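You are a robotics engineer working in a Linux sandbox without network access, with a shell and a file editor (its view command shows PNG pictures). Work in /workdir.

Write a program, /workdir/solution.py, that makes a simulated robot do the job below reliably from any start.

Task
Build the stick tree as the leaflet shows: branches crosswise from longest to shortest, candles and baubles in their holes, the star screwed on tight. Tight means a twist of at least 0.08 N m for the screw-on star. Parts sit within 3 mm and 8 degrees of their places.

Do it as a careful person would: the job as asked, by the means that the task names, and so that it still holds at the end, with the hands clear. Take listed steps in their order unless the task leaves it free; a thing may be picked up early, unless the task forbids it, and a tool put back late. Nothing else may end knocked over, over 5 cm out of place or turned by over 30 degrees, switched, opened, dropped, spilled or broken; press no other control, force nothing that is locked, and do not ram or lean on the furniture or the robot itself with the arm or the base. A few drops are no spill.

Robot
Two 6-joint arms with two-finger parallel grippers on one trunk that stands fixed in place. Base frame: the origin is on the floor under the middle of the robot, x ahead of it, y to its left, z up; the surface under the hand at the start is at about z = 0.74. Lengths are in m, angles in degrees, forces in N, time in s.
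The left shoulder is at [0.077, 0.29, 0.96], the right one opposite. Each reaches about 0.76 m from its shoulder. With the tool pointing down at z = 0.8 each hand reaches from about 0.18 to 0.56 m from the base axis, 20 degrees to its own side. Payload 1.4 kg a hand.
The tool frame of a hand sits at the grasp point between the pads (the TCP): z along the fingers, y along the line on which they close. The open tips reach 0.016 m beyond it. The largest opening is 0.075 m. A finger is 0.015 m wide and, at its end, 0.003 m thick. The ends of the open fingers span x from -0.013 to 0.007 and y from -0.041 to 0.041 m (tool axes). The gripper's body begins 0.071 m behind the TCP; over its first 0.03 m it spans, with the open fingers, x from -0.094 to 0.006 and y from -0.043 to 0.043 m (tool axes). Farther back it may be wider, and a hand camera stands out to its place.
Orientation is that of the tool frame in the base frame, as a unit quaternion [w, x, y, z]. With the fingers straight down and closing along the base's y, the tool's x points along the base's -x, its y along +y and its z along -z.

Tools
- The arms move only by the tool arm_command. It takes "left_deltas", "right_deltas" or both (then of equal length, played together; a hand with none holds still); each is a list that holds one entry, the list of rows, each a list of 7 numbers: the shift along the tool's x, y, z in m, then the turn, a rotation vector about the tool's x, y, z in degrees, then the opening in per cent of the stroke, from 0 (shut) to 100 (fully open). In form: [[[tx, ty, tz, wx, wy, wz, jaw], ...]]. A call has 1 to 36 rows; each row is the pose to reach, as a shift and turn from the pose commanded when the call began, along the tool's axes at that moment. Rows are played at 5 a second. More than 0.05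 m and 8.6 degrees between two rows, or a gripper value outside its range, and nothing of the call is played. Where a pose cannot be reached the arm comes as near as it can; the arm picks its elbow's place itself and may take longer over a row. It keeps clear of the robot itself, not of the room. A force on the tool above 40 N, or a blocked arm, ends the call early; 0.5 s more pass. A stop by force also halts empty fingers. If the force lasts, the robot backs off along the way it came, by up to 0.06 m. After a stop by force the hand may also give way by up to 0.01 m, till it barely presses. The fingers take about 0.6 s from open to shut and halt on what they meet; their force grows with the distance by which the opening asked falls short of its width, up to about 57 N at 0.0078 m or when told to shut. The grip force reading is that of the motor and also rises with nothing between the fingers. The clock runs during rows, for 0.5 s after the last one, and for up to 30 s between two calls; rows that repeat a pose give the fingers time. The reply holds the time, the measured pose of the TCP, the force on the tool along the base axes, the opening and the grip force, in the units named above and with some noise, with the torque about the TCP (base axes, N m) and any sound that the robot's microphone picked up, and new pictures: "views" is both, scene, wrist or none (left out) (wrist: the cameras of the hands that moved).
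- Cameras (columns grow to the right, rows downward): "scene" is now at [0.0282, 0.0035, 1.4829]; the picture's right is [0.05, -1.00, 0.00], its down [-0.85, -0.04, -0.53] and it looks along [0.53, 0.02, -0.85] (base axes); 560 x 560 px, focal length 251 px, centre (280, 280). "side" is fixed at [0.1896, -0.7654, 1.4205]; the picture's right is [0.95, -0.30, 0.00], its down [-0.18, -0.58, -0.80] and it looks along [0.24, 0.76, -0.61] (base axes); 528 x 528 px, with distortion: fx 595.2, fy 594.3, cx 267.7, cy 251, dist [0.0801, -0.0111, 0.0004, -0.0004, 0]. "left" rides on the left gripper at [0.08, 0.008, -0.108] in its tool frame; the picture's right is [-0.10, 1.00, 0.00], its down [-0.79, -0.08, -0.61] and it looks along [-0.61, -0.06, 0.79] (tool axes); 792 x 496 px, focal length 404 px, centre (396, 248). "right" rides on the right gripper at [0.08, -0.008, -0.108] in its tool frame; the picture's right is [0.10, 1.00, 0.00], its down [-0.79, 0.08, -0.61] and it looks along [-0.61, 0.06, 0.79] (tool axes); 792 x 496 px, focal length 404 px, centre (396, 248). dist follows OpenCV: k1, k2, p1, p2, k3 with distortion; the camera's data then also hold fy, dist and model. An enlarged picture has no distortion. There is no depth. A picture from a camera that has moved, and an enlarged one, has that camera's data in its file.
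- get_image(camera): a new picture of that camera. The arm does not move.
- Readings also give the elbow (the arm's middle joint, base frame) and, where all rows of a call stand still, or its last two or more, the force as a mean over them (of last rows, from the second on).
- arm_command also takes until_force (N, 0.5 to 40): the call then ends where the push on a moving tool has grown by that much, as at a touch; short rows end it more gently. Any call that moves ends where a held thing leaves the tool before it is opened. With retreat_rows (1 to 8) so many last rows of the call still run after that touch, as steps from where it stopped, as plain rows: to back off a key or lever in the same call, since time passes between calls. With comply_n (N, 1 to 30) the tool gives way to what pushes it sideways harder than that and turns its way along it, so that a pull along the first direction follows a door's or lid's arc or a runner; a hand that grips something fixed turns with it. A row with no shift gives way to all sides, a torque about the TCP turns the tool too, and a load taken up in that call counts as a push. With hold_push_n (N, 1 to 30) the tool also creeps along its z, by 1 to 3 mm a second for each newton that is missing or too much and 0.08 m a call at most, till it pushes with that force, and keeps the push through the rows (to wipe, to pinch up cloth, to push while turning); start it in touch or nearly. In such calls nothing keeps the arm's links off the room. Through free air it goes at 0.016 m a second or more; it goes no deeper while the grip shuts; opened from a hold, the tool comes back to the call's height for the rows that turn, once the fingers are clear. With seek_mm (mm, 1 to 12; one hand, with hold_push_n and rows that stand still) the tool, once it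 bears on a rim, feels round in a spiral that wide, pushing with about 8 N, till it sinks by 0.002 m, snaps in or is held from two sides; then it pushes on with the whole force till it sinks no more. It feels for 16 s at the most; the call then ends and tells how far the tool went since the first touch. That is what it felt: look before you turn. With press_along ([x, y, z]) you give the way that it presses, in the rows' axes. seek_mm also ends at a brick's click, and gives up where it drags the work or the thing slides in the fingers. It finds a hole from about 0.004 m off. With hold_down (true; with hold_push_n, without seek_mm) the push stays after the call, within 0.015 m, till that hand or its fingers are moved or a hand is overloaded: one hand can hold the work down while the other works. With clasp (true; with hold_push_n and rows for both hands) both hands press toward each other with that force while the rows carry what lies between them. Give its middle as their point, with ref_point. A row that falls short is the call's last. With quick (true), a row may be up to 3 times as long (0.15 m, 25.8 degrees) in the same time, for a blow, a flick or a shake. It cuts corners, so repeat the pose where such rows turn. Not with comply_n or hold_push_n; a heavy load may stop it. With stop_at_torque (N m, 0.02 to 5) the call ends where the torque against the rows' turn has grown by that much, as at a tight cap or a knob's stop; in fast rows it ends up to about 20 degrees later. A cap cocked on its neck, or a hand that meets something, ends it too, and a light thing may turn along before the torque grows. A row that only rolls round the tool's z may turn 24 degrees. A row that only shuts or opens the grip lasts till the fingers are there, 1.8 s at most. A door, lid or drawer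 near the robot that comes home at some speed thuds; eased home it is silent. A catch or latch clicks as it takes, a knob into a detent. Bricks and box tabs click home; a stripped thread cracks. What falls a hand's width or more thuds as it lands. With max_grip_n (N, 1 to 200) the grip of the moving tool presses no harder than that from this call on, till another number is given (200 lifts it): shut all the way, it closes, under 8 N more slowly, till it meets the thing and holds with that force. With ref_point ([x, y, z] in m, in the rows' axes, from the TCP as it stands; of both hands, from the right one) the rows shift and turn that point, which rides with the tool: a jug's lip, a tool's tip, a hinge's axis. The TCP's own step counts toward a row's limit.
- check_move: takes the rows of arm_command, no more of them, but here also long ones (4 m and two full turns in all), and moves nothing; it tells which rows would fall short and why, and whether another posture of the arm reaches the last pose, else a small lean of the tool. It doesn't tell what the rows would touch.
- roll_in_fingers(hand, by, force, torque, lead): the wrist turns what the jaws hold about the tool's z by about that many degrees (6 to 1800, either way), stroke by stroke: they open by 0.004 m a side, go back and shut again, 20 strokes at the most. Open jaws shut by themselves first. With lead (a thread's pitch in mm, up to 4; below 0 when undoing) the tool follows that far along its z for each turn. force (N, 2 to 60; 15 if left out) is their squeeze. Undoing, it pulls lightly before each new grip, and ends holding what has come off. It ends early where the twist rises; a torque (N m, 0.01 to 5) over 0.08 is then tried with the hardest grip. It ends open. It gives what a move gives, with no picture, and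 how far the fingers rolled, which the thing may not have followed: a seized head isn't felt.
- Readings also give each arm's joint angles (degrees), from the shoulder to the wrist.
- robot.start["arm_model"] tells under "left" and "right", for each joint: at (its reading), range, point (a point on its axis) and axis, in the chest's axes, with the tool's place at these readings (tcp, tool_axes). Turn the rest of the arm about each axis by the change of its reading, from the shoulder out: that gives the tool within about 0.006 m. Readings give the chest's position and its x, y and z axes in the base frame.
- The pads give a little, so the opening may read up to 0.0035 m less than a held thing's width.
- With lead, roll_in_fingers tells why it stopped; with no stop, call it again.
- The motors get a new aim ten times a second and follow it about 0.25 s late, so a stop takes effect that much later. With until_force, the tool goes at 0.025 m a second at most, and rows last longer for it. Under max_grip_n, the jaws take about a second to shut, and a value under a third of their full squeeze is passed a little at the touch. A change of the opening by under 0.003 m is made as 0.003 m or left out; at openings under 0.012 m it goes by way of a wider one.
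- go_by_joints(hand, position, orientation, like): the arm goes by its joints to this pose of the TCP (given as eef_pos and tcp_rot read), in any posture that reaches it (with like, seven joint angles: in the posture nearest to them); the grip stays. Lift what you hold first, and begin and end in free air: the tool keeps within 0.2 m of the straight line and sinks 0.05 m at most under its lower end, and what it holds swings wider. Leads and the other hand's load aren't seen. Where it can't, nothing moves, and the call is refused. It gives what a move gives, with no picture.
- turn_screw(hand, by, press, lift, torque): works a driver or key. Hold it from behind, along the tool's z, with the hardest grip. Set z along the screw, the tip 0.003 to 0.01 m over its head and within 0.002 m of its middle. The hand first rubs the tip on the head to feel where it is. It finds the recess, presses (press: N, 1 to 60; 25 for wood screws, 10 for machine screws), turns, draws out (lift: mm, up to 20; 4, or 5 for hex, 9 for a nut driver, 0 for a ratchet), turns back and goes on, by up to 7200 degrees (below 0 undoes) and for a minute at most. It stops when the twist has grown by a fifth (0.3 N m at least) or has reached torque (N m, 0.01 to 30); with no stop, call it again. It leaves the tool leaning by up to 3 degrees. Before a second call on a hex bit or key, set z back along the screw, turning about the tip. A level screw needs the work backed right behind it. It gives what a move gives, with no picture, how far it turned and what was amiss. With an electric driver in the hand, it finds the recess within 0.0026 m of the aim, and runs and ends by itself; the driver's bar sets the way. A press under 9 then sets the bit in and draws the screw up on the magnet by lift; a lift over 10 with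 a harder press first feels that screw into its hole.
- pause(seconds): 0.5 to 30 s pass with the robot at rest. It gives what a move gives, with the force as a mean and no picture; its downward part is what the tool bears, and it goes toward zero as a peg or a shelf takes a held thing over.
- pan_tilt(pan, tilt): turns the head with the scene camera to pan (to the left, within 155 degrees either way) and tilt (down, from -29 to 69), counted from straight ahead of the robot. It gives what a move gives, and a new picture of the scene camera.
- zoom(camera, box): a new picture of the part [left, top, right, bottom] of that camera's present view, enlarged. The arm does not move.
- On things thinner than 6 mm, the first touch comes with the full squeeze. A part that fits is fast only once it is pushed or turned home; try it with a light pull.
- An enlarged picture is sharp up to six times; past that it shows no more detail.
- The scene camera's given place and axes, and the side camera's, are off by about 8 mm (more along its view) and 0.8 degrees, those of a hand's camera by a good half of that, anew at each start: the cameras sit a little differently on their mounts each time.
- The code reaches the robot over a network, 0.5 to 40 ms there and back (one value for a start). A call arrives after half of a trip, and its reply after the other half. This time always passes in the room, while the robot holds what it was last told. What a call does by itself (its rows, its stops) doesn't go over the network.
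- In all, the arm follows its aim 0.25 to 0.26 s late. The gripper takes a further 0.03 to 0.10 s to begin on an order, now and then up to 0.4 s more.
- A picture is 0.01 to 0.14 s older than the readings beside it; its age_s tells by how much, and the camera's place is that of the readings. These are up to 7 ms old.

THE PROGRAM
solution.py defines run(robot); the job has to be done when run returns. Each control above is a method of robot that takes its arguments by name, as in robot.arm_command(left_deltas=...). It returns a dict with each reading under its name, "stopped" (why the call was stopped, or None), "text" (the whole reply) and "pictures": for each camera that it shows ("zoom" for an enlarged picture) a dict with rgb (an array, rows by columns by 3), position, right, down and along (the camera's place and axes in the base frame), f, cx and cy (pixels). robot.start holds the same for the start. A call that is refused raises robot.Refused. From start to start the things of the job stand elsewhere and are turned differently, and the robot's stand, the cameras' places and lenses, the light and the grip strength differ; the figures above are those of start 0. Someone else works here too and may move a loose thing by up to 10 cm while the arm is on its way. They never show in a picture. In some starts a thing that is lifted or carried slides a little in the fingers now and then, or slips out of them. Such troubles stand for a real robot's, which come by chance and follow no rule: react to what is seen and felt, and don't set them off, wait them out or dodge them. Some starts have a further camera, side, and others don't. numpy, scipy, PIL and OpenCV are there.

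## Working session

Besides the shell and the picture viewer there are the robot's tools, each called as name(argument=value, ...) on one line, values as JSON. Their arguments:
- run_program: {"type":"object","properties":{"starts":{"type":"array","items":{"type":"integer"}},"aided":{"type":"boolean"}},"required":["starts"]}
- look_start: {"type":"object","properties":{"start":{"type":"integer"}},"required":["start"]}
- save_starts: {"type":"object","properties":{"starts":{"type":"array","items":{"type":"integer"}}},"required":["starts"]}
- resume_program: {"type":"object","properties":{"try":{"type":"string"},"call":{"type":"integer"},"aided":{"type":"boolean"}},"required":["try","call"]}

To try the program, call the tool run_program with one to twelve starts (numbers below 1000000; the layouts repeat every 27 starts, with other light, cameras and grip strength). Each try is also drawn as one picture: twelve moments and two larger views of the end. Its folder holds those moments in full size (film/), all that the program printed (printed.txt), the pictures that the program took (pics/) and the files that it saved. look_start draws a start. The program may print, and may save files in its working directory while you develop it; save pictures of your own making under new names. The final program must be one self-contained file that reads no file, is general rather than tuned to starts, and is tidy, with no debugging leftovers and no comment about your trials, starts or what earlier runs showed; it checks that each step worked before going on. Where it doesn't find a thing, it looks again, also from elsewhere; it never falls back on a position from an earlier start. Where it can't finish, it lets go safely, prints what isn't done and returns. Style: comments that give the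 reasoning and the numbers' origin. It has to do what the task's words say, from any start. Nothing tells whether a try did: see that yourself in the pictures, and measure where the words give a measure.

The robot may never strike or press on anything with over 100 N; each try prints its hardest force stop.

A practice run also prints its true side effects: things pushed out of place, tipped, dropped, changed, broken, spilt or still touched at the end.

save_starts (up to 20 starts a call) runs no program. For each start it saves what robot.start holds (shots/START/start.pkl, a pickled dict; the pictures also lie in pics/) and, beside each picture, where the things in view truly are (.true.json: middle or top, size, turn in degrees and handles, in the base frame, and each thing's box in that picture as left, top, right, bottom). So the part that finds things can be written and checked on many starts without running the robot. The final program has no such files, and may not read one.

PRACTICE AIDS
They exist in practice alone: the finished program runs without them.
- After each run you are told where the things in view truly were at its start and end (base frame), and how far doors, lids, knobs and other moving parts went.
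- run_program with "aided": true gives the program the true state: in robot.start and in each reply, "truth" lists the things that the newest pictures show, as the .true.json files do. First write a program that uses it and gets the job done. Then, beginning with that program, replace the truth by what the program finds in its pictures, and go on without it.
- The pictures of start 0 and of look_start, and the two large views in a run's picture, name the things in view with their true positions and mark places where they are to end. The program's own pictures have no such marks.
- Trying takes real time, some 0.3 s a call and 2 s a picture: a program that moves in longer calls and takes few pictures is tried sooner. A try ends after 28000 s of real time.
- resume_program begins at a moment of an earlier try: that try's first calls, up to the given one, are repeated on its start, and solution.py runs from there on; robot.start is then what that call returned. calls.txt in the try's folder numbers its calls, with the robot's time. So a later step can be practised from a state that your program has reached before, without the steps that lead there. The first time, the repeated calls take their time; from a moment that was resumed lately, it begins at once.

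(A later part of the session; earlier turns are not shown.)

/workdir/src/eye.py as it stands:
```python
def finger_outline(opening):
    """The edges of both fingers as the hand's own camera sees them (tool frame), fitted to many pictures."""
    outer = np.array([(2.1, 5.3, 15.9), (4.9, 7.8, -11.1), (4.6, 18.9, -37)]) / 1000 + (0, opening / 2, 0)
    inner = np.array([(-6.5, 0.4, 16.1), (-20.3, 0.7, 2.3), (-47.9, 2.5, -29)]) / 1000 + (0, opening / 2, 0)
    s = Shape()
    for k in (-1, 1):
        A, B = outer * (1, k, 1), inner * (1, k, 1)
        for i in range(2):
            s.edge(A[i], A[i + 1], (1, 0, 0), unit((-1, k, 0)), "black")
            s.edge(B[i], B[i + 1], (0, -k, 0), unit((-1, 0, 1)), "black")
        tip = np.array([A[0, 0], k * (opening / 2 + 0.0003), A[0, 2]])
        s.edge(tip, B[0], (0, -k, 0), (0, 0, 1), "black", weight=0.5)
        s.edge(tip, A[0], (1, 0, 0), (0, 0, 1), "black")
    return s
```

```bash
cd /workdir; cat src/body.py; cat src/devlog.py; cat rp.py; cat sim.py; cat t34.py; cat ed.py
```

```text
# ---------------------------------------------------------------- room for the arms
# An arm is a string of beads (x, y, z, radius), measured from pictures that one hand took of the other.

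FULL_OPENING = 0.075


def finger_beads():
    """One finger with its pad at y = 0. Rows: tool z, least and most x, thickness."""
    rows = ((0.0142, -0.009, 0.005, 0.0036), (0.009, -0.014, 0.0055, 0.004), (0.003, -0.019, 0.006, 0.0046),
            (-0.003, -0.024, 0.006, 0.0056), (-0.010, -0.030, 0.0065, 0.0075), (-0.019, -0.037, 0.007, 0.011),
            (-0.030, -0.050, 0.008, 0.015), (-0.046, -0.096, 0.009, 0.021))
    return np.array([(x, t / 2, z, t / 2) for z, low, high, t in rows
                     for x in np.linspace(low + t / 2, high - t / 2, int((high - low) / max(t, 0.0055)) + 1)])


def palm_beads(hand):
    beads = [(x, y, -0.070, 0.015) for x in np.linspace(-0.083, -0.011, 4) for y in np.linspace(-0.033, 0.033, 4)]
    beads += [(-0.044, 0, z, 0.033) for z in (-0.1, -0.125, -0.15, -0.175)] + [(-0.078, 0, -0.1, 0.02)]
    beads += [(x, 0.004 * SIDE[hand], -0.118, 0.013) for x in np.linspace(0, 0.06, 5)]
    return np.array(beads + [(0.083, 0.008 * SIDE[hand], -0.115, 0.019)])


FINGER = finger_beads()
PALM = {hand: palm_beads(hand) for hand in HANDS}


def moved_beads(T, beads):
    return np.column_stack([beads[:, :3] @ T[:3, :3].T + T[:3, 3], beads[:, 3]])


def hand_beads(hand, opening):
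    """Both fingers and the gripper's body, in the tool's frame."""
    finger = FINGER + (0, opening / 2, 0, 0)
    return np.vstack([finger, finger * (1, -1, 1, 1), PALM[hand]])


def link_weights():
    """The links' beads as mixtures of shoulder, elbow, forearm's root, wrist, hand's root and the motor that
    stands out from there, with their radii."""
    spans = ((0, 1, 6, 0.042), (1, 2, 2, 0.05), (2, 3, 7, 0.04), (3, 4, 2, 0.045), (4, 5, 3, 0.036))
    rows = [(np.eye(6)[a] * (1 - s) + np.eye(6)[b] * s, r) for a, b, n, r in spans for s in np.linspace(0, 1, n)]
    return np.array([w for w, _ in rows[1:]]), np.array([r for _, r in rows[1:]])


LINK_MIX, LINK_RADII = link_weights()


def arm_beads(hand, q, carried):
    """The whole arm at joint angles q; `carried` are the beads that ride in the tool's frame."""
    T, points, axes = chain(hand, q)
    root = points[2] + rot(axes[1] * (q[1] - q[2]))[:, 2] * FOREARM[1]
    knots = np.array([points[1], points[2], root, points[3], points[4], points[4] + 0.068 * axes[4]])
    return np.vstack([np.column_stack([LINK_MIX @ knots, LINK_RADII]), moved_beads(T, carried)])


class Solids:
    """Things to keep off, and the beads of another arm, for quick measures of the gap to them."""

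    def __init__(self, things, beads=None):
        rows = [(inv(t.T @ T), half, radius) for t in things for T, half, radius in t.shape.solids]
        self.turn = np.hstack([T[:3, :3].T for T, _, _ in rows])
        self.shift = np.hstack([T[:3, 3] for T, _, _ in rows])
        self.half, self.radius = np.hstack([half for _, half, _ in rows]), np.array([r for _, _, r in rows])
        self.beads = beads

    def gaps(self, beads):
        """For each bead, the distance to the nearest solid; below 0 inside one."""
        out = abs(beads[:, :3] @ self.turn + self.shift) - self.half
        x, y, z = out[:, 0::3], out[:, 1::3], out[:, 2::3]
        far = np.sqrt(np.maximum(x, 0) ** 2 + np.maximum(y, 0) ** 2 + np.maximum(z, 0) ** 2)
        far = (far + np.minimum(np.maximum(np.maximum(x, y), z), 0) - self.radius).min(1)
        if self.beads is not None:
            far = np.minimum(far, (cdist(beads[:, :3], self.beads[:, :3]) - self.beads[:, 3]).min(1))
        return far - beads[:, 3]

    def gap(self, beads):
        return float(self.gaps(beads).min())


class Cover:
    """Beads as something that hides what lies behind them from a camera."""

    def __init__(self, beads, margin=0.0015, carrier=None):
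        self.beads, self.margin, self.carrier = beads, margin, carrier
        self.T, self.shape, self.bounds = np.eye(4), self, (np.zeros(3), np.inf)

    def hides(self, eye, points, margin):
        centres = self.beads[:, :3] - eye
        apart = np.linalg.norm(centres, axis=1)
        keep = apart > self.beads[:, 3] + 0.03  # a hand's camera is not hidden by its own mount
        sight = points - eye
        length = np.linalg.norm(sight, axis=1, keepdims=True)
        along = sight / length @ centres[keep].T
        reach = np.clip(along, 0, length)
        return (apart[keep] ** 2 - 2 * along * reach + reach ** 2 < (self.beads[keep, 3] + margin) ** 2).any(1)


def find_way(start, goal, beads_at, joint_room, solids, margin, rng):
    """Joint angles from start to goal whose straight links keep `margin` from the solids, or None.
    Two trees grow toward each other, from near the direct line outward; then corners are cut."""
    ends = [(q, beads_at(q), solids.gap(beads_at(q))) for q in (start, goal)]
    least_room = min(2, joint_room(start) - 0.1, joint_room(goal) - 0.1)

    def room(q):
        """The gap beyond what is asked. An end that lies closer than the margin has to be left at a slope."""
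        beads = beads_at(q)
        need = min([margin] + [g - 0.003 + 0.2 * abs(beads - b).max() for _, b, g in ends])
        if joint_room(q) < least_room:
            return -1.0
        return solids.gap(beads) - need

    def reach(a, b):
        """The share of the way from a to b that is free."""
        length, s = max(abs(b - a) @ (0.6, 0.6, 0.5, 0.3, 0.25, 0.15), 1e-6), 0.0
        step = 0.004
        while s < 1:
            ahead = min(1.0, s + step / length)
            spare = room(a + ahead * (b - a))
            if spare < 0:
                return s
            s, step = ahead, max(0.006, spare)
        return 1.0

    if reach(start, goal) == 1:
        return [start, goal]
    trees = [[[start]], [[goal]]]
    for attempt in range(600):
        aim = start + rng.random() * (goal - start) + rng.normal(size=6) * min(0.15 + attempt / 150, 0.9)
        aim[1] -= 0.1
        ways = []
        for tree in trees if attempt % 2 else trees[::-1]:
            near = min(tree, key=lambda way: abs(way[-1] - aim).sum())
            share = reach(near[-1], aim)
            if share < 0.15:
                break
            aim = near[-1] + (share if share == 1 else 0.8 * share) * (aim - near[-1])
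            tree.append(near + [aim])
            ways.append(tree[-1])
        if len(ways) == 2 and np.allclose(ways[0][-1], ways[1][-1]):
            first, second = ways if attempt % 2 else ways[::-1]
            way = first + second[-2::-1]
            for _ in range(25):
                i, j = np.sort(rng.integers(0, len(way) - 1, 2))
                a, b = (way[k] + rng.choice([0, rng.random(), 1]) * (way[k + 1] - way[k]) for k in (i, j))
                if i < j and reach(a, b) == 1:
                    way = way[:i + 1] + [a, b] + way[j + 1:]
                    way = [q for k, q in enumerate(way) if k == 0 or abs(q - way[k - 1]).max() > 1e-9]
            return way
    return None
import pickle as _pk, time as _tm
class _Log:
    """Development only: keeps every call and reply."""
    def __init__(s, robot):
        s._r = robot; s.start = robot.start; s.Refused = robot.Refused; s.n = 0
        s.f = open('log.pkl', 'wb'); s._w('start', {}, robot.start)
    def _w(s, name, kw, r, wall=0):
        r = dict(r); P = {}
        for c, p in (r.get('pictures') or {}).items():
            p = dict(p); p['jpg'] = cv2.imencode('.png', p.pop('rgb'), [cv2.IMWRITE_PNG_COMPRESSION, 1])[1].tobytes(); P[c] = p
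        r['pictures'] = P; r['wall'] = wall; r['cpu'] = _tm.process_time()
        _pk.dump((s.n, name, kw, r), s.f); s.f.flush()
    def note(s, tag, **kw):
        _pk.dump((s.n, 'note', dict(kw, tag=tag), {}), s.f); s.f.flush()
    def __getattr__(s, name):
        fn = getattr(s._r, name)
        def call(**kw):
            t = _tm.time(); r = fn(**kw); s.n += 1; s._w(name, kw, r, _tm.time() - t); return r
        return call
np.set_printoptions(precision=4, suppress=True, linewidth=170)
class _Dev:
    log = None; k = 0; out = None
    def say(s, *a):
        if s.out is None: s.out = open('dev.txt', 'w')
        print('[%d]' % (s.log.n if s.log else 0), *a, file=s.out, flush=True)
    def look(s, rig, views, traces):
        rec = []
        for v in views:
            pts = []
            for t in traces:
                if t.view is v and t.n:
                    uv = v.project(apply(t.thing.T, t.local))[0]; pts.append(np.column_stack([uv, (t.trust > 0.2) & (abs(t.misfit()[0]) < 1.5)]).astype(np.float32))
            rec.append((v.camera.name, np.vstack(pts) if pts else np.zeros((0, 3)), v.camera.T.copy()))
        things = {id(t.thing): t.thing for t in traces if t.n}
        if s.log: s.log.note('look', views=rec, things=[(t.name, t.T.copy(), t.seen, t.score) for t in things.values()])
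    def save(s, job, tag):
        def th(t): return None if t is None else (t.name, t.T, t.doubt, {k: v for k, v in t.__dict__.items() if k not in ('shape', 'carrier')})
        A = {h: {k: (th(v) if k == 'held' else v) for k, v in a.__dict__.items()} for h, a in job.arms.items()}
        st = dict(arms=A, frame=job.bench.frame, foot=th(job.bench.foot), loose=[th(t) for t in job.bench.loose], built=[th(t) for t in job.bench.built], head=th(job.head), lens=job.head_lens, extra={}, seats=[None if x.thing is None else job.bench.built.index(x.thing) for x in job.seats])
        _pk.dump(st, open('state_%s_%d.pkl' % (tag, s.log.n + s.base), 'wb')); s.say('saved', tag, s.log.n + s.base)
    base = 0
    def load(s, cls, robot, path):
        st = _pk.load(open(path, 'rb')); job = cls.__new__(cls); job.robot = robot; job.rng = np.random.default_rng(2); s.base = int(path.split('_')[-1][:-4])
        def th(x):
            if x is None: return None
            t = Thing(SHAPES.get(x[0]), x[1]); t.__dict__.update(x[3]); return t
        job.arms = {}
        for h, d in st['arms'].items():
            a = Arm.__new__(Arm); a.__dict__.update(d); a.held = th(d['held']); job.arms[h] = a
        job.bench = Bench(st['frame']); job.bench.foot = th(st['foot']); job.bench.loose = [th(t) for t in st['loose']]; job.bench.built = [th(t) for t in st['built']]
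        job.head = th(st['head']); job.head_lens = st['lens']; job.seats = leaflet()
        for x, i in zip(job.seats, st.get('seats', range(len(job.bench.built)))): x.thing = None if i is None else job.bench.built[i]
        return job
DEV = _Dev()
"""replay helpers: a fake robot that answers picture calls from a log"""
from dv import *
import types
load_src('head','kin','shapes','fit','parts','body','survey','eye','arm','rig','plan','scout','job','devlog',g=globals())
DEV.out=sys.stdout
def P(p): return dict(p,rgb=p['rgb'])
def zooms(L,n):
    Z=[]
    for e in [x for x in L if x[0]<=n and x[1]!='note'][::-1]:
        if e[1]=='zoom': Z.insert(0,P(e[3]['pictures']['zoom']))
        elif Z: break
    return stitched(Z)
def state(run,tag):
    return DEV.load(Job,None,sorted(glob.glob('/workdir/runs/%s*/state_%s_*.pkl'%(run,tag)))[0])
"""offline layouts for the planner"""
from dv import *
load_src('head','kin','shapes','fit','parts','body','survey','eye','arm','plan',g=globals())
import time
def layout(s,rng):
    T={}
    for c in ('scene','left','right','side'):
        try: d=json.load(open(f'shots/{s}/pics/000_{c}.true.json'))
        except: continue
        for t in d['things']: T[(t['name'],tuple(t['centre']))]=t
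    T=list(T.values()); rod=[t for t in T if 'rod' in t['name']][0]
    F=pose(None,np.array([*rod['centre'][:2],0.749])-[0.125,0.075,0]); b=Bench(F)
    b.loose.append(part('rod',b.fixed[1].T.copy()))
    for i in (0,1,6,7): b.loose.append(part('candle',b.rack_holes()[i]))
    for t in T:
        c=np.array(t['centre'])
        if 'branch' in t['name']:
            k=int(np.argmin(abs(np.array(BRANCH_LENGTHS)-t['size'][0]))); b.loose.append(part('branch %d'%(k+1),pose(rot_z(t['yaw']),c)))
        if 'bauble' in t['name']:
            b.loose.append(part('bauble',pose(rot_z(t['yaw'])@rot([0,np.radians(t['tilt']),0]),c)@pose(None,(0,0,-0.0155))))
    while True:
        R=rot_z(rng.uniform(0,360))@LYING@rot_z(90); p=F[:3,3]+(rng.uniform(-.17,.18),rng.uniform(-.4,.4),0); p[2]=b.floor(p)+0.007
        st=part('star',pose(R,p-0.034*R[:,2]))
        if Solids([t for t in b.things() if t.name!='board']).gap(moved_beads(st.T,st.shape.beads))>0.012: break
    b.loose.append(st)
    start=pickle.load(open(f'shots/{s}/start.pkl','rb'))
    arms={h:Arm(h,start) for h in HANDS}
    for h,a in arms.items(): a.read=inverse(h,pose(tool_axes(0,0),[0.26,0.42*SIDE[h],1.0]))
    return b,arms
def azp(T):
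    z=T[:3,2]; y=T[:3,1]; return 'az%4.0f p%3.0f'%(wrap(heading(y)-90),np.degrees(np.arccos(-z[2])))
from rp import *
import time
job=state(sys.argv[1],'tree')
for i in range(9,17):
    seat=job.seats[i]; things=[t for t in job.bench.loose if t.name==seat.name]; t0=time.time()
    goal=job.spot_of(seat,job.solids(things)); m=best_move(job.arms.values(),goal)
    print(i,seat.name,seat.pose(job.bench.foot)[:3,3].round(3),m and ('%.1f'%m[0],m[1].arm.hand,m[1].play,(m[1].T@m[1].hold.T)[:3,2].round(2)),[ (lambda m:m and round(m[0],1))(best_move(job.arms.values(),goal,job.where_it_lies(t))) for t in things],'%.1f s'%(time.time()-t0))
def sub(name,*pairs,many=False):
    path='/workdir/src/%s.py'%name; s=open(path).read()
    for a,b in zip(pairs[::2],pairs[1::2]):
        assert s.count(a)==1 or (s.count(a) and many),(path,a,s.count(a))
        s=s.replace(a,b)
    open(path,'w').write(s)
def cut(name,start,end,new):
    path='/workdir/src/%s.py'%name; s=open(path).read(); a=s.index(start); b=s.index(end,a+1) if end else len(s)
    open(path,'w').write(s[:a]+new+s[b:])
```

```bash
cd /workdir; cat src/fit.py; sed -n 1,60p src/shapes.py | grep -n "def \|^class \|^[A-Z_]* =" ; grep -n "def \|^class \|^[A-Z_, ]* =" src/kin.py src/shapes.py src/eye.py
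```

```text
# ---------------------------------------------------------------- fitting shapes to pictures


def paint_match(rgb, paint):
    """How well colours (0-255) suit a paint, from 0 to 1. The limits are wide, as the colour cast differs."""
    r, g, b = (rgb[..., i].astype(np.float32) + 4 for i in range(3))

    def above(x, low, high):
        return np.clip((x - low) / (high - low), 0, 1)

    if paint == "green":
        return above(g / np.maximum(r, b), 1.15, 1.35)
    if paint == "red":
        return above(r / g, 1.5, 1.9) * above(b / g, 0.6, 0.8)
    if paint == "brown":
        return above(r / g, 1.02, 1.15) * above(-r / g, -4.0, -3.0)
    if paint == "wood":
        return above(r / b, 1.15, 1.4) * above(r / g, 0.9, 1.0) * above(-r / g, -2.2, -1.8)
    if paint == "white":
        return above(np.minimum(np.minimum(r, g), b) / np.maximum(r, g), 0.4, 0.6) * above(g, 25, 50)
    if paint in ("yellow", "brass"):
        return np.maximum(above(g / b, 1.3, 1.7), above(g, 200, 240)) * above(r / g, 0.8, 0.9) * above(-r / g, -2.2, -1.8)
    if paint == "flame":
        return above(r / g, 1.2, 1.5) * above(g / b, 1.1, 1.5)
    if paint == "black":
        return above(-np.maximum(r, g), -170, -110)
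    return np.ones_like(r)


class View:
    """A picture with its lens, taken by `camera` (a Thing whose axes are right, down, along)."""

    def __init__(self, picture, camera):
        self.rgb, self.camera = picture["rgb"], camera
        self.f, self.centre = picture["f"], np.array([picture["cx"], picture["cy"]]) - 0.5
        self.size = np.array(self.rgb.shape[1::-1])
        self.soft = cv2.GaussianBlur(self.rgb.astype(np.float32), (0, 0), 0.7)

    def fixed(self):
        """The same picture from a camera that a fit may not move."""
        view = copy.copy(self)
        view.camera = self.camera.copy()
        return view

    def project(self, points):
        c = apply(inv(self.camera.T), points)
        depth = np.maximum(c[..., 2], 1e-4)
        return self.centre + self.f * c[..., :2] / depth[..., None], depth

    def pixels(self, length, at):
        return int(min(150, length * self.f / max(0.05, np.linalg.norm(at - self.camera.p))))

    def ray(self, uv):
        xy = (np.asarray(uv, float) - self.centre) / self.f
        return np.concatenate([xy, np.ones_like(xy[..., :1])], -1) @ self.camera.T[:3, :3].T

    def on_level(self, uv, z):
        ray = self.ray(uv)
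        return self.camera.p + ray * ((z - self.camera.p[2]) / ray[..., 2:])

    def inside(self, uv, margin=3):
        return ((uv >= margin) & (uv < self.size - 1 - margin)).all(-1)

    def shows(self, thing):
        """Whether any of a thing may be in the picture."""
        centre, radius = thing.shape.bounds
        uv, depth = self.project(apply(thing.T, centre))
        margin = radius * self.f * 1.5 / depth
        return bool(((uv > -margin) & (uv < self.size + margin)).all())

    def colours(self, uv):
        flat = uv.reshape(len(uv), -1, 2).astype(np.float32)
        got = cv2.remap(self.soft, flat, None, cv2.INTER_LINEAR, borderMode=cv2.BORDER_REPLICATE)
        return got.reshape(*uv.shape[:-1], 3)


def told_pose(picture):
    R = np.column_stack([picture["right"], picture["down"], picture["along"]])
    return pose(Rotation.from_matrix(R).as_matrix(), picture["position"])


def hidden(eye, points, things, margin):
    """Which points lie behind one of the things. The last millimetre of each sight line is let off."""
    sight = eye - points
    points = points + 0.001 * sight / np.linalg.norm(sight, axis=1, keepdims=True)
    mask = np.zeros(len(points), bool)
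    if not len(points):
        return mask
    # Only a thing whose bounding ball meets the cone round the sight lines needs the full test.
    far = np.linalg.norm(sight, axis=1)
    axis = unit(-sight.mean(0))
    cone = math.acos(min(1.0, (-sight @ axis / far).min()))
    for thing in things:
        centre, radius = thing.shape.bounds
        to = thing.T[:3, :3] @ centre + thing.T[:3, 3] - eye
        apart = math.sqrt(to @ to)
        if apart > radius and (apart - radius > far.max() or
                               math.acos(max(-1.0, min(1.0, to @ axis / apart))) > cone + math.asin(radius / apart)):
            continue
        back = inv(thing.T)
        mask |= thing.shape.hides(apply(back, eye), apply(back, points), getattr(thing, "margin", margin))
    return mask


class Trace:
    """The edge points of one thing in one view, with the colour steps found across them."""

    def __init__(self, view, thing, others, reach, spacing):
        self.view, self.thing = view, thing
        eye = view.camera.p
        t = thing.shape.outline_points(apply(inv(thing.T), eye), spacing / view.f)
        points = apply(thing.T, t[:, :3])
        uv, depth = view.project(points)
        keep = view.inside(uv) & (depth > 0.03)
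        self.expected = int(keep.sum())
        keep[keep] = ~hidden(eye, points[keep], [thing], -0.0003)
        keep[keep] = ~hidden(eye, points[keep], [o for o in others if o is not thing], -0.0002)
        t, points, uv = t[keep], points[keep], uv[keep]
        self.local, self.weight, self.uv, self.n = t[:, :3], t[:, 11], uv, len(t)
        self.steps = np.arange(-reach, reach + 1)
        if not self.n:
            return
        R = thing.T[:3, :3]
        tangent = view.project(points + 1e-4 * t[:, 3:6] @ R.T)[0] - uv
        tangent /= np.linalg.norm(tangent, axis=1, keepdims=True) + 1e-12
        normal = tangent[:, ::-1] * (1, -1)
        inward = view.project(points + 1e-4 * t[:, 6:9] @ R.T)[0] - uv
        self.normal = normal * np.where((normal * inward).sum(1) < 0, -1, 1)[:, None]
        across = np.arange(-reach - 3, reach + 4)[None, :, None, None] * self.normal[:, None, None]
        along = np.array([-1.5, 0, 1.5])[None, None, :, None] * tangent[:, None, None]
        rgb = view.colours(uv[:, None, None] + across + along).mean(2)
        # The root evens out steps in bright and in dark places.
        tone = np.sqrt(rgb + 6)
        step = tone[:, 4:-2] - tone[:, 2:-4]
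        self.slope = np.linalg.norm(rgb[:, 4:-2] - rgb[:, 2:-4], axis=2)
        strength = np.linalg.norm(step, axis=2) + np.linalg.norm(step - step.mean(2, keepdims=True), axis=2)
        match = np.ones_like(strength)
        for paint in np.unique(t[:, 9]).astype(int):
            rows = t[:, 9] == paint
            match[rows] = paint_match(rgb[rows, 6:], PAINTS[paint])
        rim = t[:, 10] == RIM
        match[rim] *= step[rim].sum(2) > 0
        self.strength = np.clip(strength - 0.15, 0, None) * match
        self.score = self.strength / (self.strength + 1.0)

    def best_shift(self, spread):
        """The shift in the picture at which most points lie on a step, and their mean score there."""
        reach = self.steps[-1]
        stride = max(1, reach // 20)
        grid = np.arange(-(reach // stride), reach // stride + 1) * stride
        shifts = np.stack(np.meshgrid(grid, grid), -1).reshape(-1, 2)
        shifts = shifts[np.linalg.norm(shifts, axis=1) <= reach]
        score = ndimage.gaussian_filter1d(ndimage.maximum_filter1d(self.score, 2 * (spread // 2) + stride, axis=1),
                                          max(0.5, spread / 2), axis=1)
        index = np.rint(self.normal @ shifts.T).astype(int) + reach
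        votes = self.weight @ np.take_along_axis(score, index, 1) / self.weight.sum()
        best = np.argmax(votes * (1 - 0.15 * (shifts ** 2).sum(1) / reach ** 2))
        return shifts[best], votes[best]

    def pick(self, width, shift=(0, 0)):
        """Take for each point the best step near where it is expected, to a fraction of a pixel."""
        off = self.steps - (self.normal @ shift)[:, None]
        peak = np.zeros_like(self.score, bool)
        peak[:, 1:-1] = (self.slope[:, 1:-1] >= self.slope[:, :-2]) & (self.slope[:, 1:-1] > self.slope[:, 2:])
        merit = self.score * peak * np.exp(-0.5 * (off / width) ** 2) * (abs(off) < 2.5 * width)
        k = np.clip(merit.argmax(1), 1, len(self.steps) - 2)
        i = np.arange(self.n)
        a, b, c = self.slope[i, k - 1], self.slope[i, k], self.slope[i, k + 1]
        fraction = np.clip(0.5 * (c - a) / np.maximum(2 * b - a - c, 1e-6), -0.5, 0.5)
        self.found = (self.uv * self.normal).sum(1) + self.steps[k] + fraction
        self.trust = self.weight * np.clip(2 * self.score[i, k], 0, 1) * (merit[i, k] > 0.01)

    def misfit(self):
        """Pixels by which each point misses its step, and their change with a move of the point (base axes)."""
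        view = self.view
        points = apply(self.thing.T, self.local)
        uv, depth = view.project(points)
        slant = ((uv - view.centre) * self.normal).sum(1)
        rate = np.column_stack([self.normal * view.f, -slant]) / depth[:, None] @ view.camera.T[:3, :3].T
        return (uv * self.normal).sum(1) - self.found, rate, points

    def agreement(self, within=1.5):
        """The share of the points that lie on a clear step."""
        if not self.n:
            return 0.0
        return float((self.trust * (abs(self.misfit()[0]) < within)).sum() / self.weight.sum())


def doubt_matrix(doubt):
    if isinstance(doubt, np.ndarray):
        return doubt
    return np.diag(np.concatenate([np.broadcast_to(doubt[0], 3), np.radians(np.broadcast_to(doubt[1], 3))]) ** 2)


def surprise(thing, before):
    """The square of how far a fit has moved a thing, measured by its doubt and 1.5 mm or degrees more."""
    moved = difference(thing.T, before)
    return float(moved @ np.linalg.solve(doubt_matrix(thing.doubt) + doubt_matrix((0.0015, 1.5)), moved))


def leeway(view, thing):
    """How far (m) the doubts let a thing lie from its expected place in a view."""
    far = np.linalg.norm(thing.p - view.camera.p)
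    movers = [(thing, 0.03)] + ([] if thing.carrier is view.camera else [(view.camera, far), (thing.carrier, 0.15)])
    spreads = [(np.diag(doubt_matrix(x.doubt)), lever) for x, lever in movers if x and x.doubt is not None]
    return min(0.03, 2.5 * math.sqrt(sum(v[:3].max() + v[3:].max() * lever ** 2 for v, lever in spreads)))


def fit(pairs, others=(), search=0.0, rounds=(4, 2, 1.2), spacing=7):
    """Move the things and cameras that have a doubt until the edges lie on the pictures' colour steps.

    `pairs` are (view, thing); `search` (m; None: as the doubts allow) is how far each may be off at first, and
    `rounds` the pixels within which a step is sought after that. All that moved gets its remaining
    `covariance`. Returns the traces."""
    things = list({id(t): t for _, t in pairs}.values())
    blockers = things + [o for o in others if not any(o is t for t in things)]
    free = list({id(x): x for v, t in pairs for x in (v.camera, t, t.carrier) if x and x.doubt is not None}.values())
    slot = {id(x): slice(6 * i, 6 * i + 6) for i, x in enumerate(free)}
    prior = {id(x): x.T.copy() for x in free}
    stiffness = [np.linalg.inv(doubt_matrix(x.doubt)) for x in free]
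    traces, H = [], np.eye(6 * len(free))
    for turn, width in enumerate(rounds):
        traces = []
        for view, thing in pairs:
            wide = 0 if turn else leeway(view, thing) if search is None else search
            trace = Trace(view, thing, blockers, int(2.5 * width) + 2 + view.pixels(wide, thing.p), spacing)
            if trace.n:
                trace.pick(width, trace.best_shift(int(width))[0] if wide else (0, 0))
            traces.append(trace)
        for inner in range(5 if free else 0):
            H, g = np.zeros((6 * len(free),) * 2), np.zeros(6 * len(free))
            for x, K in zip(free, stiffness):
                s = slot[id(x)]
                H[s, s] += K
                g[s] += K @ difference(x.T, prior[id(x)])
            for trace in traces:
                camera, carrier = trace.view.camera, trace.thing.carrier
                movers = [(trace.thing, 1)] + ([] if carrier is camera else [(carrier, 1), (camera, -1)])
                movers = [(x, sign) for x, sign in movers if id(x) in slot]
                if not trace.n or not movers:
                    continue
                miss, rate, points = trace.misfit()
                scale = max(0.5 * width, 0.6) if inner > 1 else max(width, np.median(abs(miss)))
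                # Neighbouring points share their errors, so each counts as good to 1 px only.
                w = trace.trust / (1 + (miss / scale) ** 2)
                J = np.hstack([sign * np.hstack([rate, cross(points - x.p, rate)]) for x, sign in movers])
                index = np.r_[tuple(slot[id(x)] for x, _ in movers)]
                H[np.ix_(index, index)] += J.T @ (J * w[:, None])
                g[index] += J.T @ (w * miss)
            move = -np.linalg.solve(H, g)
            for x in free:
                d, old = move[slot[id(x)]], x.T
                x.T = pose(rot(d[3:]) @ old[:3, :3], old[:3, 3] + d[:3])
                for rider in (t for t in blockers if t.carrier is x):
                    rider.T = x.T @ inv(old) @ rider.T
                    if id(rider) in prior:
                        prior[id(rider)] = x.T @ inv(old) @ prior[id(rider)]
    covariance = np.linalg.inv(H)
    for x in free:
        x.covariance = covariance[slot[id(x)], slot[id(x)]]
    return traces
4:class Shape:
7:    def __init__(self):
13:    def bounds(self):
20:    def volume(self):
23:    def box(self, size, z0, z1, at=(0, 0), frame=None, radius=0.0):
36:    def post(self, width, z0, z1, at=(0, 0)):
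39:    def edge(self, a, b, n1, n2, paint, kind="sharp", radius=0.0, weight=1.0):
44:    def lump(self, points):
49:    def prism(self, outline, z0, z1, paint, taper=1.0, smooth=False, radius=0.0, low="sharp", high="sharp",
src/kin.py:3:UP = np.array([0.0, 0.0, 1.0])
src/kin.py:4:HANDS = ("left", "right")
src/kin.py:5:SIDE = {"left": 1.0, "right": -1.0}
src/kin.py:6:OTHER = {"left": "right", "right": "left"}
src/kin.py:9:def unit(v):
src/kin.py:14:def cross(a, b):
src/kin.py:20:def rot(vec):
src/kin.py:25:def rotvec(R):
src/kin.py:29:def rot_z(deg):
src/kin.py:33:def pose(R=None, p=(0, 0, 0)):
src/kin.py:34:    T = np.eye(4)
src/kin.py:41:def inv(T):
src/kin.py:45:def apply(T, pts):
src/kin.py:49:def shifted(T, d):
src/kin.py:53:def turned(T, vec, about):
src/kin.py:55:    R = rot(vec)
src/kin.py:59:def gap(A, B):
src/kin.py:65:def difference(A, B):
src/kin.py:70:def blend(A, B, s):
src/kin.py:74:def wrap(deg, period=360.0):
src/kin.py:78:def heading(v):
src/kin.py:82:def tool_axes(azimuth, pitch):
src/kin.py:92:SHOULDER_X, SHOULDER_Y, SHOULDER_Z, SHOULDER_OUT = 0.06, 0.30, 0.96, 0.02
src/kin.py:93:UPPER_ARM, FOREARM, WRIST = 0.264, (0.245, 0.060), 0.074
src/kin.py:94:TCP_ASIDE, TCP_AHEAD = 0.044, 0.1663
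src/kin.py:95:JOINT_LOW = np.radians([-148, -88, -85, -178, -88, -118])
src/kin.py:96:JOINT_HIGH = np.radians([148, 118, 88, -2, 88, 118])
src/kin.py:97:FOREARM_LENGTH = float(np.hypot(*FOREARM))
src/kin.py:98:FOREARM_RISE = float(np.arctan2(FOREARM[1], FOREARM[0]))
src/kin.py:101:def chain(hand, q):
src/kin.py:110:        R = R @ rot(np.multiply(axis, q[i]))
src/kin.py:111:    T = pose(R @ np.diag([-1.0, 1.0, -1.0]), p + R @ (-TCP_ASIDE, 0, -TCP_AHEAD))
src/kin.py:115:def forward(hand, q):
src/kin.py:119:def inverse(hand, T):
src/kin.py:142:def room_in_joints(q):
src/kin.py:151:def jacobian(hand, q):
src/shapes.py:4:class Shape:
src/shapes.py:7:    def __init__(self):
src/shapes.py:13:    def bounds(self):
src/shapes.py:20:    def volume(self):
src/shapes.py:23:    def box(self, size, z0, z1, at=(0, 0), frame=None, radius=0.0):
src/shapes.py:26:        T = (np.eye(4) if frame is None else frame) @ pose(None, (*at, (z0 + z1) / 2))
src/shapes.py:36:    def post(self, width, z0, z1, at=(0, 0)):
src/shapes.py:39:    def edge(self, a, b, n1, n2, paint, kind="sharp", radius=0.0, weight=1.0):
src/shapes.py:44:    def lump(self, points):
src/shapes.py:49:    def prism(self, outline, z0, z1, paint, taper=1.0, smooth=False, radius=0.0, low="sharp", high="sharp",
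src/shapes.py:52:        F = np.eye(4) if frame is None else frame
src/shapes.py:73:    def hole(self, outline, z, paint, up=1.0, weight=1.0):
src/shapes.py:79:    def ball(self, centre, r, paint):
src/shapes.py:84:    def outline_points(self, eye, spacing):
src/shapes.py:134:    def hides(self, eye, points, margin):
src/shapes.py:147:KINDS = ("sharp", "smooth", "rim", "seam", "crease")
src/shapes.py:148:SHARP, SMOOTH, RIM, SEAM, CREASE = range(5)
src/shapes.py:149:PAINTS = ("green", "red", "brown", "wood", "white", "yellow", "brass", "flame", "black", "any")
src/shapes.py:152:def oblong(x, y=None, at=(0, 0)):
src/shapes.py:157:def circle(diameter, at=(0, 0), n=32):
src/shapes.py:162:class Thing:
src/shapes.py:166:    def __init__(self, shape, T, doubt=None, name="", carrier=None):
src/shapes.py:170:    def p(self):
src/shapes.py:173:    def copy(self, doubt=None):
src/eye.py:1:def finger_outline(opening):
src/eye.py:7:        A, B = outer * (1, k, 1), inner * (1, k, 1)
```

```bash
cd /workdir; cut -c1-230 runs/022_start18/dev.txt | grep -v "held\|saved" | awk 'NR<=9 || NR>=64'; sed -n 78,90p src/kin.py; sed -n 160,175p src/shapes.py
```

```text
[4] released star rel [ 0.9  -0.37  7.83] yaw -103.7 tilt [0.3 0.1] sc 0.94 151 top yaw -2.2 foot yaw 0.1 top off [ 0.5 -0.7] op 0.075 None
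[5] travel left 14 rows, miss [-1.  -0.5  1.2] [ 0.   -0.15  0.09  0.33 -0.01 -0.01] None
[6] travel right 19 rows, miss [-0.2  0.3 -1.1] [ 0.08 -0.14 -0.44 -0.48 -0.19 -0.43] None
[8] ready 0 az 76 miss [ 2.4 -0.8  0.8] star rel [0.18 0.53 7.41] yaw -104.1 tilt [-0.4  0.1] sc 0.80 89 top yaw -2.6 foot yaw 0.1 top off [ 0.  -0.8] op 0.075 None
[10]    swung op 0.0117 ([-2.1, -5.3, -2.1], [0.04, -0.09, 0.06], []) [ 0.1 -0.3 -2. ]
[12]    after star rel [ 2.18 -0.81  6.94] yaw 164.9 tilt [ 1.2 -0.3] sc 0.91 88 top yaw -2.7 foot yaw 0.1 top off [0.2 0.2] op 0.075 None
[14] ready 1 az 75 miss [ 1.  -1.4 -0.4] star rel [0.43 1.35 6.89] yaw 165.2 tilt [0.5 0.1] sc 0.98 93 top yaw -2.7 foot yaw 0.1 top off [ 0.7 -0.4] op 0.075 None
[16]    swung op 0.0546 ([-2.5, -3.9, -0.3], [-0.02, 0.0, 0.08], []) [ 0.2 -1.2  1.3]
[18]    after star rel [ 3.48 -1.2   6.58] yaw 77.2 tilt [ 0.7 -0.2] sc 1.00 92 top yaw -3.4 foot yaw 0.1 top off [0.6 0.2] op 0.0745 None
[128] ready 20 az 77 miss [ 3.9 -1.1  1.3] star rel [-0.21  0.57  1.88] yaw -103.7 tilt [ 0.2 -0. ] sc 0.82 111 top yaw -3.9 foot yaw 0.1 top off [3.  0.2] op 0.0745 None
[130]    swung op 0.0119 ([-2.9, -3.6, 1.2], [0.02, -0.02, 0.05], []) [ 0.2 -0.3  0.5]
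[132]    after star rel [ 0.69 -0.57  1.96] yaw 164.3 tilt [ 1.6 -0.3] sc 0.90 88 top yaw -3.5 foot yaw 0.1 top off [2.6 0.9] op 0.0746 None
[134] ready 21 az 74 miss [ 0.3 -2.2 -1.2] star rel [0.5  1.28 1.91] yaw 164.5 tilt [ 0.9 -0. ] sc 0.99 92 top yaw -3.6 foot yaw 0.1 top off [2.5 0.3] op 0.0746 None
[136]    swung op 0.0546 ([-4.0, -4.9, 0.2], [0.02, -0.03, 0.05], []) [-0.5 -1.  -0.4]
[138]    after star rel [ 2.04 -0.94  1.69] yaw 77.1 tilt [ 1.3 -0.2] sc 1.00 95 top yaw -3.1 foot yaw 0.1 top off [3.1 0.9] op 0.0746 None
[140] ready 22 az 77 miss [ 2.3 -1.5 -0.4] star rel [-0.13  0.84  1.3 ] yaw 77.2 tilt [0.3 0.1] sc 0.81 89 top yaw -3.3 foot yaw 0.1 top off [3.1 0.2] op 0.0746 None
[142]    swung op 0.0121 ([-3.6, -5.4, 0.4], [0.07, -0.08, 0.16], []) [-0.9  0.4  0.7]
[144]    after star rel [ 0.65 -0.53  1.43] yaw -11.5 tilt [ 1.5 -0.2] sc 0.88 89 top yaw -5.9 foot yaw 0.1 top off [2.5 1.7] op 0.075 None
[146] ready 23 az 79 miss [-0.1 -1.9  0.5] star rel [0.33 1.5  1.34] yaw -11.1 tilt [0.9 0.2] sc 0.99 93 top yaw -5.8 foot yaw 0.1 top off [2.6 0.9] op 0.075 None
[148]    swung op 0.0546 ([-1.6, -4.0, -0.6], [-0.04, 0.02, 0.25], []) [0.5 0.7 1.9]
[150]    after star rel [4.69 2.07 1.47] yaw -99.8 tilt [ 0.8 -0.3] sc 1.00 91 top yaw -5.8 foot yaw 0.1 top off [2.6 0.9] op 0.0745 None
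[152] ready 24 az 80 miss [-0.9  0.4 -0.3] star rel [4.69 2.07 1.47] yaw -99.8 tilt [ 0.8 -0.3] sc 0.84 88 top yaw -5.8 foot yaw 0.1 top off [2.6 0.9] op 0.0745 None
[154]    swung op 0.0122 ([-2.9, -4.2, 0.1], [0.0, 0.03, 0.23], []) [0.3 2.2 0. ]
[156]    after star rel [6.3  4.3  1.47] yaw 171.0 tilt [ 1.3 -0.4] sc 0.93 89 top yaw -5.8 foot yaw 0.1 top off [2.6 0.9] op 0.075 None
[158] ready 25 az 81 miss [ 0.4 -1.5  0.2] star rel [0.28 2.02 1.32] yaw 171.1 tilt [ 0.6 -0.1] sc 0.98 93 top yaw 5.9 foot yaw 0.1 top off [8.1 4.3] op 0.075 None
[160]    swung op 0.0547 ([-2.2, -3.8, -0.8], [-0.01, 0.01, 0.24], []) [0.2 1.7 1.2]
[162]    after star rel [0.28 2.02 1.32] yaw 74.8 tilt [-0.2 -0.6] sc 1.00 85 top yaw 5.9 foot yaw 0.1 top off [8.1 4.3] op 0.0746 None
[164] ready 26 az 75 miss [ 0.5  0.  -0.3] star rel [0.28 2.02 1.32] yaw 74.8 tilt [-0.2 -0.6] sc 0.80 89 top yaw 5.9 foot yaw 0.1 top off [8.1 4.3] op 0.0746 None
[166]    swung op 0.0126 ([-3.1, -4.9, -0.1], [0.0, -0.02, 0.25], []) [-0.3  3.6  0.2]
[168]    after star rel [-2.97  0.74  0.84] yaw -8.5 tilt [ 1.9 -0.5] sc 0.83 89 top yaw 7.3 foot yaw 0.1 top off [11.9  8.4] op 0.075 None
[170] ready 27 az 81 miss [-1.1 -1.2 -0.5] star rel [-0.06  1.31  1.03] yaw -8.3 tilt [ 0.7 -0.1] sc 0.82 90 top yaw 7.2 foot yaw 0.1 top off [10.9  8.4] op 0.075 None
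[172]    swung op 0.0546 ([-2.5, -4.1, 0.1], [0.06, 0.03, 0.21], []) [ 0.5  2.3 -0.3]
[174]    after star rel [4.39 2.99 1.39] yaw -101.5 tilt [ 0.9 -0.3] sc 1.00 86 top yaw 7.2 foot yaw 0.1 top off [10.9  8.4] op 0.075 None
[176] ready 28 az 79 miss [0.2 0.2 0.7] star rel [4.39 2.99 1.39] yaw -101.5 tilt [ 0.9 -0.3] sc 0.84 86 top yaw 7.2 foot yaw 0.1 top off [10.9  8.4] op 0.075 None
[178] STOP stopped in row 4 (right hand): the torque grew by the amount asked; the commanded pose is now the measured one
[178]    swung op 0.0117 None [  0.9 -10.5   1.9]
[180]    after star rel [4.39 2.99 1.39] yaw -107.4 tilt [ 0.8 -0.4] sc 0.93 83 top yaw 7.2 foot yaw 0.1 top off [10.9  8.4] op 0.075 None
[182] ready 29 az 73 miss [3.5 3.3 0.9] star rel [4.39 2.99 1.39] yaw -107.4 tilt [ 0.8 -0.4] sc 0.87 90 top yaw 7.2 foot yaw 0.1 top off [10.9  8.4] op 0.075 None
[184]    swung op 0.0119 ([-1.7, -4.7, -0.4], [-0.06, -0.01, 0.22], []) [1.6 5.  2.2]
[186]    after star rel [0.16 9.14 1.64] yaw 171.7 tilt [ 1.1 -0.3] sc 0.90 92 top yaw 7.2 foot yaw 0.1 top off [10.9  8.4] op 0.075 None
def heading(v):
    return float(np.degrees(np.arctan2(v[1], v[0])))


def tool_axes(azimuth, pitch):
    """Fingers that close level and lean by `pitch` from straight down toward `azimuth`."""
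    c, s = np.cos(np.radians(pitch)), np.sin(np.radians(pitch))
    return rot_z(azimuth) @ np.array([[-c, 0, s], [0, 1, 0], [-s, 0, -c]])


# ---------------------------------------------------------------- the arms' geometry
# Link sizes from robot.start["arm_model"]. Joint angles are in radians and, for both arms alike,
# zero with the upper arm upright, the forearm level and the fingers straight down.


class Thing:
    """A shape at a pose. `doubt` is how far a fit may expect it to be off: metres along and degrees
    about the base axes, or their covariance; None holds it fast. It moves along with its `carrier`."""

    def __init__(self, shape, T, doubt=None, name="", carrier=None):
        self.shape, self.T, self.doubt, self.name, self.carrier = shape, T, doubt, name, carrier

    @property
    def p(self):
        return self.T[:3, 3]

    def copy(self, doubt=None):
        return Thing(self.shape, self.T.copy(), doubt, self.name)
```

```bash
cd /workdir; cut -c1-200 runs/017_start12/dev.txt | grep -v "held\|saved\|settle\|travel" | head -60; tail -3 runs/017_start12/calls.txt | cut -c1-200
```

```text
[0] fetch candle left cost 2.5 play 0.008 0.008
[2] pick candle score 0.83 seen 45 moved 0.0006 0.9
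[4] pick candle score 0.90 seen 51 moved 0.0006 1.2
[6] at grip [ 1.  -0.5  1.2] opening 0.0291 asked 0.028999999999999998
[7] gripped 0.0118 0.013
[9] lifted 0.86 38 grip off [ 0.6 -0.4  0.   1.8  1.8 -1.6]
[13] line up candle score 0.88 59 on 0.99 106 [ 0.58  0.14 -8.01] [ 0.6 -0.5  0.1]
[19] line up candle score 0.80 56 on 0.98 109 [0.06 0.02 0.49] [ 0.4 -0.  -0.1]
[22] tip [0.1 0.4 8.9] scores 0.83 0.97 carrier [ 2. -0.] 89.83834291229293
[27] left candle 0.98 80 [0.5 0.4 0.2] tilt [ 0.005 -0.002]
[27] fetch candle right cost 2.4 play 0.008 0.008
[30] pick candle score 0.97 seen 44 moved 0.0003 2.1
[32] pick candle score 0.87 seen 53 moved 0.0003 1.9
[34] at grip [ 0.5 -0.1  0.2] opening 0.0294 asked 0.028999999999999998
[35] gripped 0.0118 0.013
[37] lifted 0.95 39 grip off [ 0.5 -0.3 -0.2  0.   0.  -0.1]
[42] line up candle score 0.78 55 on 0.92 142 [-1.39 -0.56 -8.76] [ 0.1  0.4 -0. ]
[45] line up candle score 0.77 53 on 0.92 142 [ 0.41 -0.69 -0.17] [-0.1 -0.1 -0.1]
[49] line up candle score 0.79 56 on 0.90 143 [-0.4   0.18  0.08] [ 0.  -0.2  0. ]
[52] tip [-0.  -0.1  7.9] scores 0.79 0.94 carrier [-1. 12.] -0.14209859158098176
[57] left candle 0.94 73 [-0.4  0.2  0.4] tilt [ 0.007 -0.002]
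[57] fetch candle right cost 2.1 play 0.008 0.008
[60] pick candle score 0.93 seen 45 moved 0.0011 0.8
[62] pick candle score 0.90 seen 53 moved 0.0010 0.7
[65] at grip [-0.  -0.4 -0.2] opening 0.029 asked 0.028999999999999998
[66] gripped 0.0118 0.013
[68] lifted 0.88 40 grip off [-0.  -0.2  0.5 -2.1  5.5  0.4]
[72] line up candle score 0.85 60 on 0.99 113 [-0.52  0.86 -6.49] [-0.6 -0.4 -0.4]
[75] line up candle score 0.88 59 on 0.98 112 [ 0.21 -0.06  1.5 ] [ 0.4 -0.1  0. ]
[80] line up candle score 0.86 60 on 0.97 111 [ 0.49 -0.07 -0.88] [ 0.  -0.3 -0.3]
[83] tip [-0.2 -0.2  7.6] scores 0.91 0.99 carrier [ 2. 21.] 88.81965169738434
[88] left candle 0.94 81 [-0.3 -0.1  0.4] tilt [ 0.005 -0.   ]
[88] fetch candle left cost 5.9 play 0.008 0.0006
[92] pick candle score 0.85 seen 44 moved 0.0012 0.8
[94] pick candle score 0.94 seen 50 moved 0.0010 0.7
[96] at grip [0.2 0.5 0.3] opening 0.0294 asked 0.028999999999999998
[97] gripped 0.0114 0.013
[99] lifted 0.92 48 grip off [ -0.6   0.6  -0.1 -11.5 -22.1  14. ]
[103] line up candle score 0.88 76 on 0.98 112 [ 0.68  1.39 -7.78] [-0.8 -0.1  0.3]
[108] line up candle score 0.76 76 on 0.96 118 [-0.14 -0.1   1.82] [-0.3 -0.1 -0. ]
[113] line up candle score 0.74 77 on 0.98 117 [-0.63 -0.69  0.53] [-0.2 -0.1  0.3]
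[118] line up candle score 0.82 79 on 0.97 119 [-1.23  0.64 -1.32] [ 0.3  0.3 -0.1]
[123] line up candle score 0.77 77 on 0.98 117 [-0.53 -0.06  2.23] [-0.5  0.1  0. ]
[128] line up candle score 0.83 76 on 0.97 117 [-0.4   0.33  0.2 ] [ 0.2 -0.1 -0. ]
[131] tip [-0.4 -0.4  8.2] scores 0.81 0.96 carrier [0. 5.] -0.1153971338866662
[136] left candle 0.91 72 [ 0.1 -0.   0.3] tilt [-0.004 -0.007]
[136] fetch bauble left cost 2.9 play 0.008 0.008
[139] pick bauble score 0.93 seen 27 moved 0.0027 5.5
[141] pick bauble score 0.92 seen 32 moved 0.0030 6.6
[143] at grip [0.2 0.3 0.4] opening 0.0352 asked 0.035
[144] gripped 0.0173 0.019
[146] lifted 0.83 23 grip off [-1.7  0.2 -0.3 -9.5 -3.  11. ]
[150] line up bauble score 0.90 32 on 0.99 147 [ 3.07 -2.59 -6.4 ] [0.7 0.8 0.1]
[156] line up bauble score 0.90 33 on 0.96 146 [-1.24  0.02 -1.06] [1.8 0.1 0.1]
[162] line up bauble score 0.93 33 on 0.97 147 [ 1.61 -0.7   1.33] [-1.2  0.4  0. ]
[166] line up bauble score 0.86 33 on 0.98 145 [ 0.64 -0.51  0.77] [-0.4 -0.2 -0.2]
[171] line up bauble score 0.85 33 on 0.98 146 [-0.51 -0.46 -0.65] [ 0.2  0.  -0.1]
[174] tip [-0.3  0.2  8.2] scores 0.81 0.97 carrier [-0.  7.] 89.5244462377582
[179] left bauble 0.90 31 [0.2 0.3 0.3] tilt [0.012 0.   ]
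[179] fetch bauble right cost 2.0 play 0.008 0.008
550 833.9 s zoom
551 833.9 s zoom
552 833.9 s zoom
```

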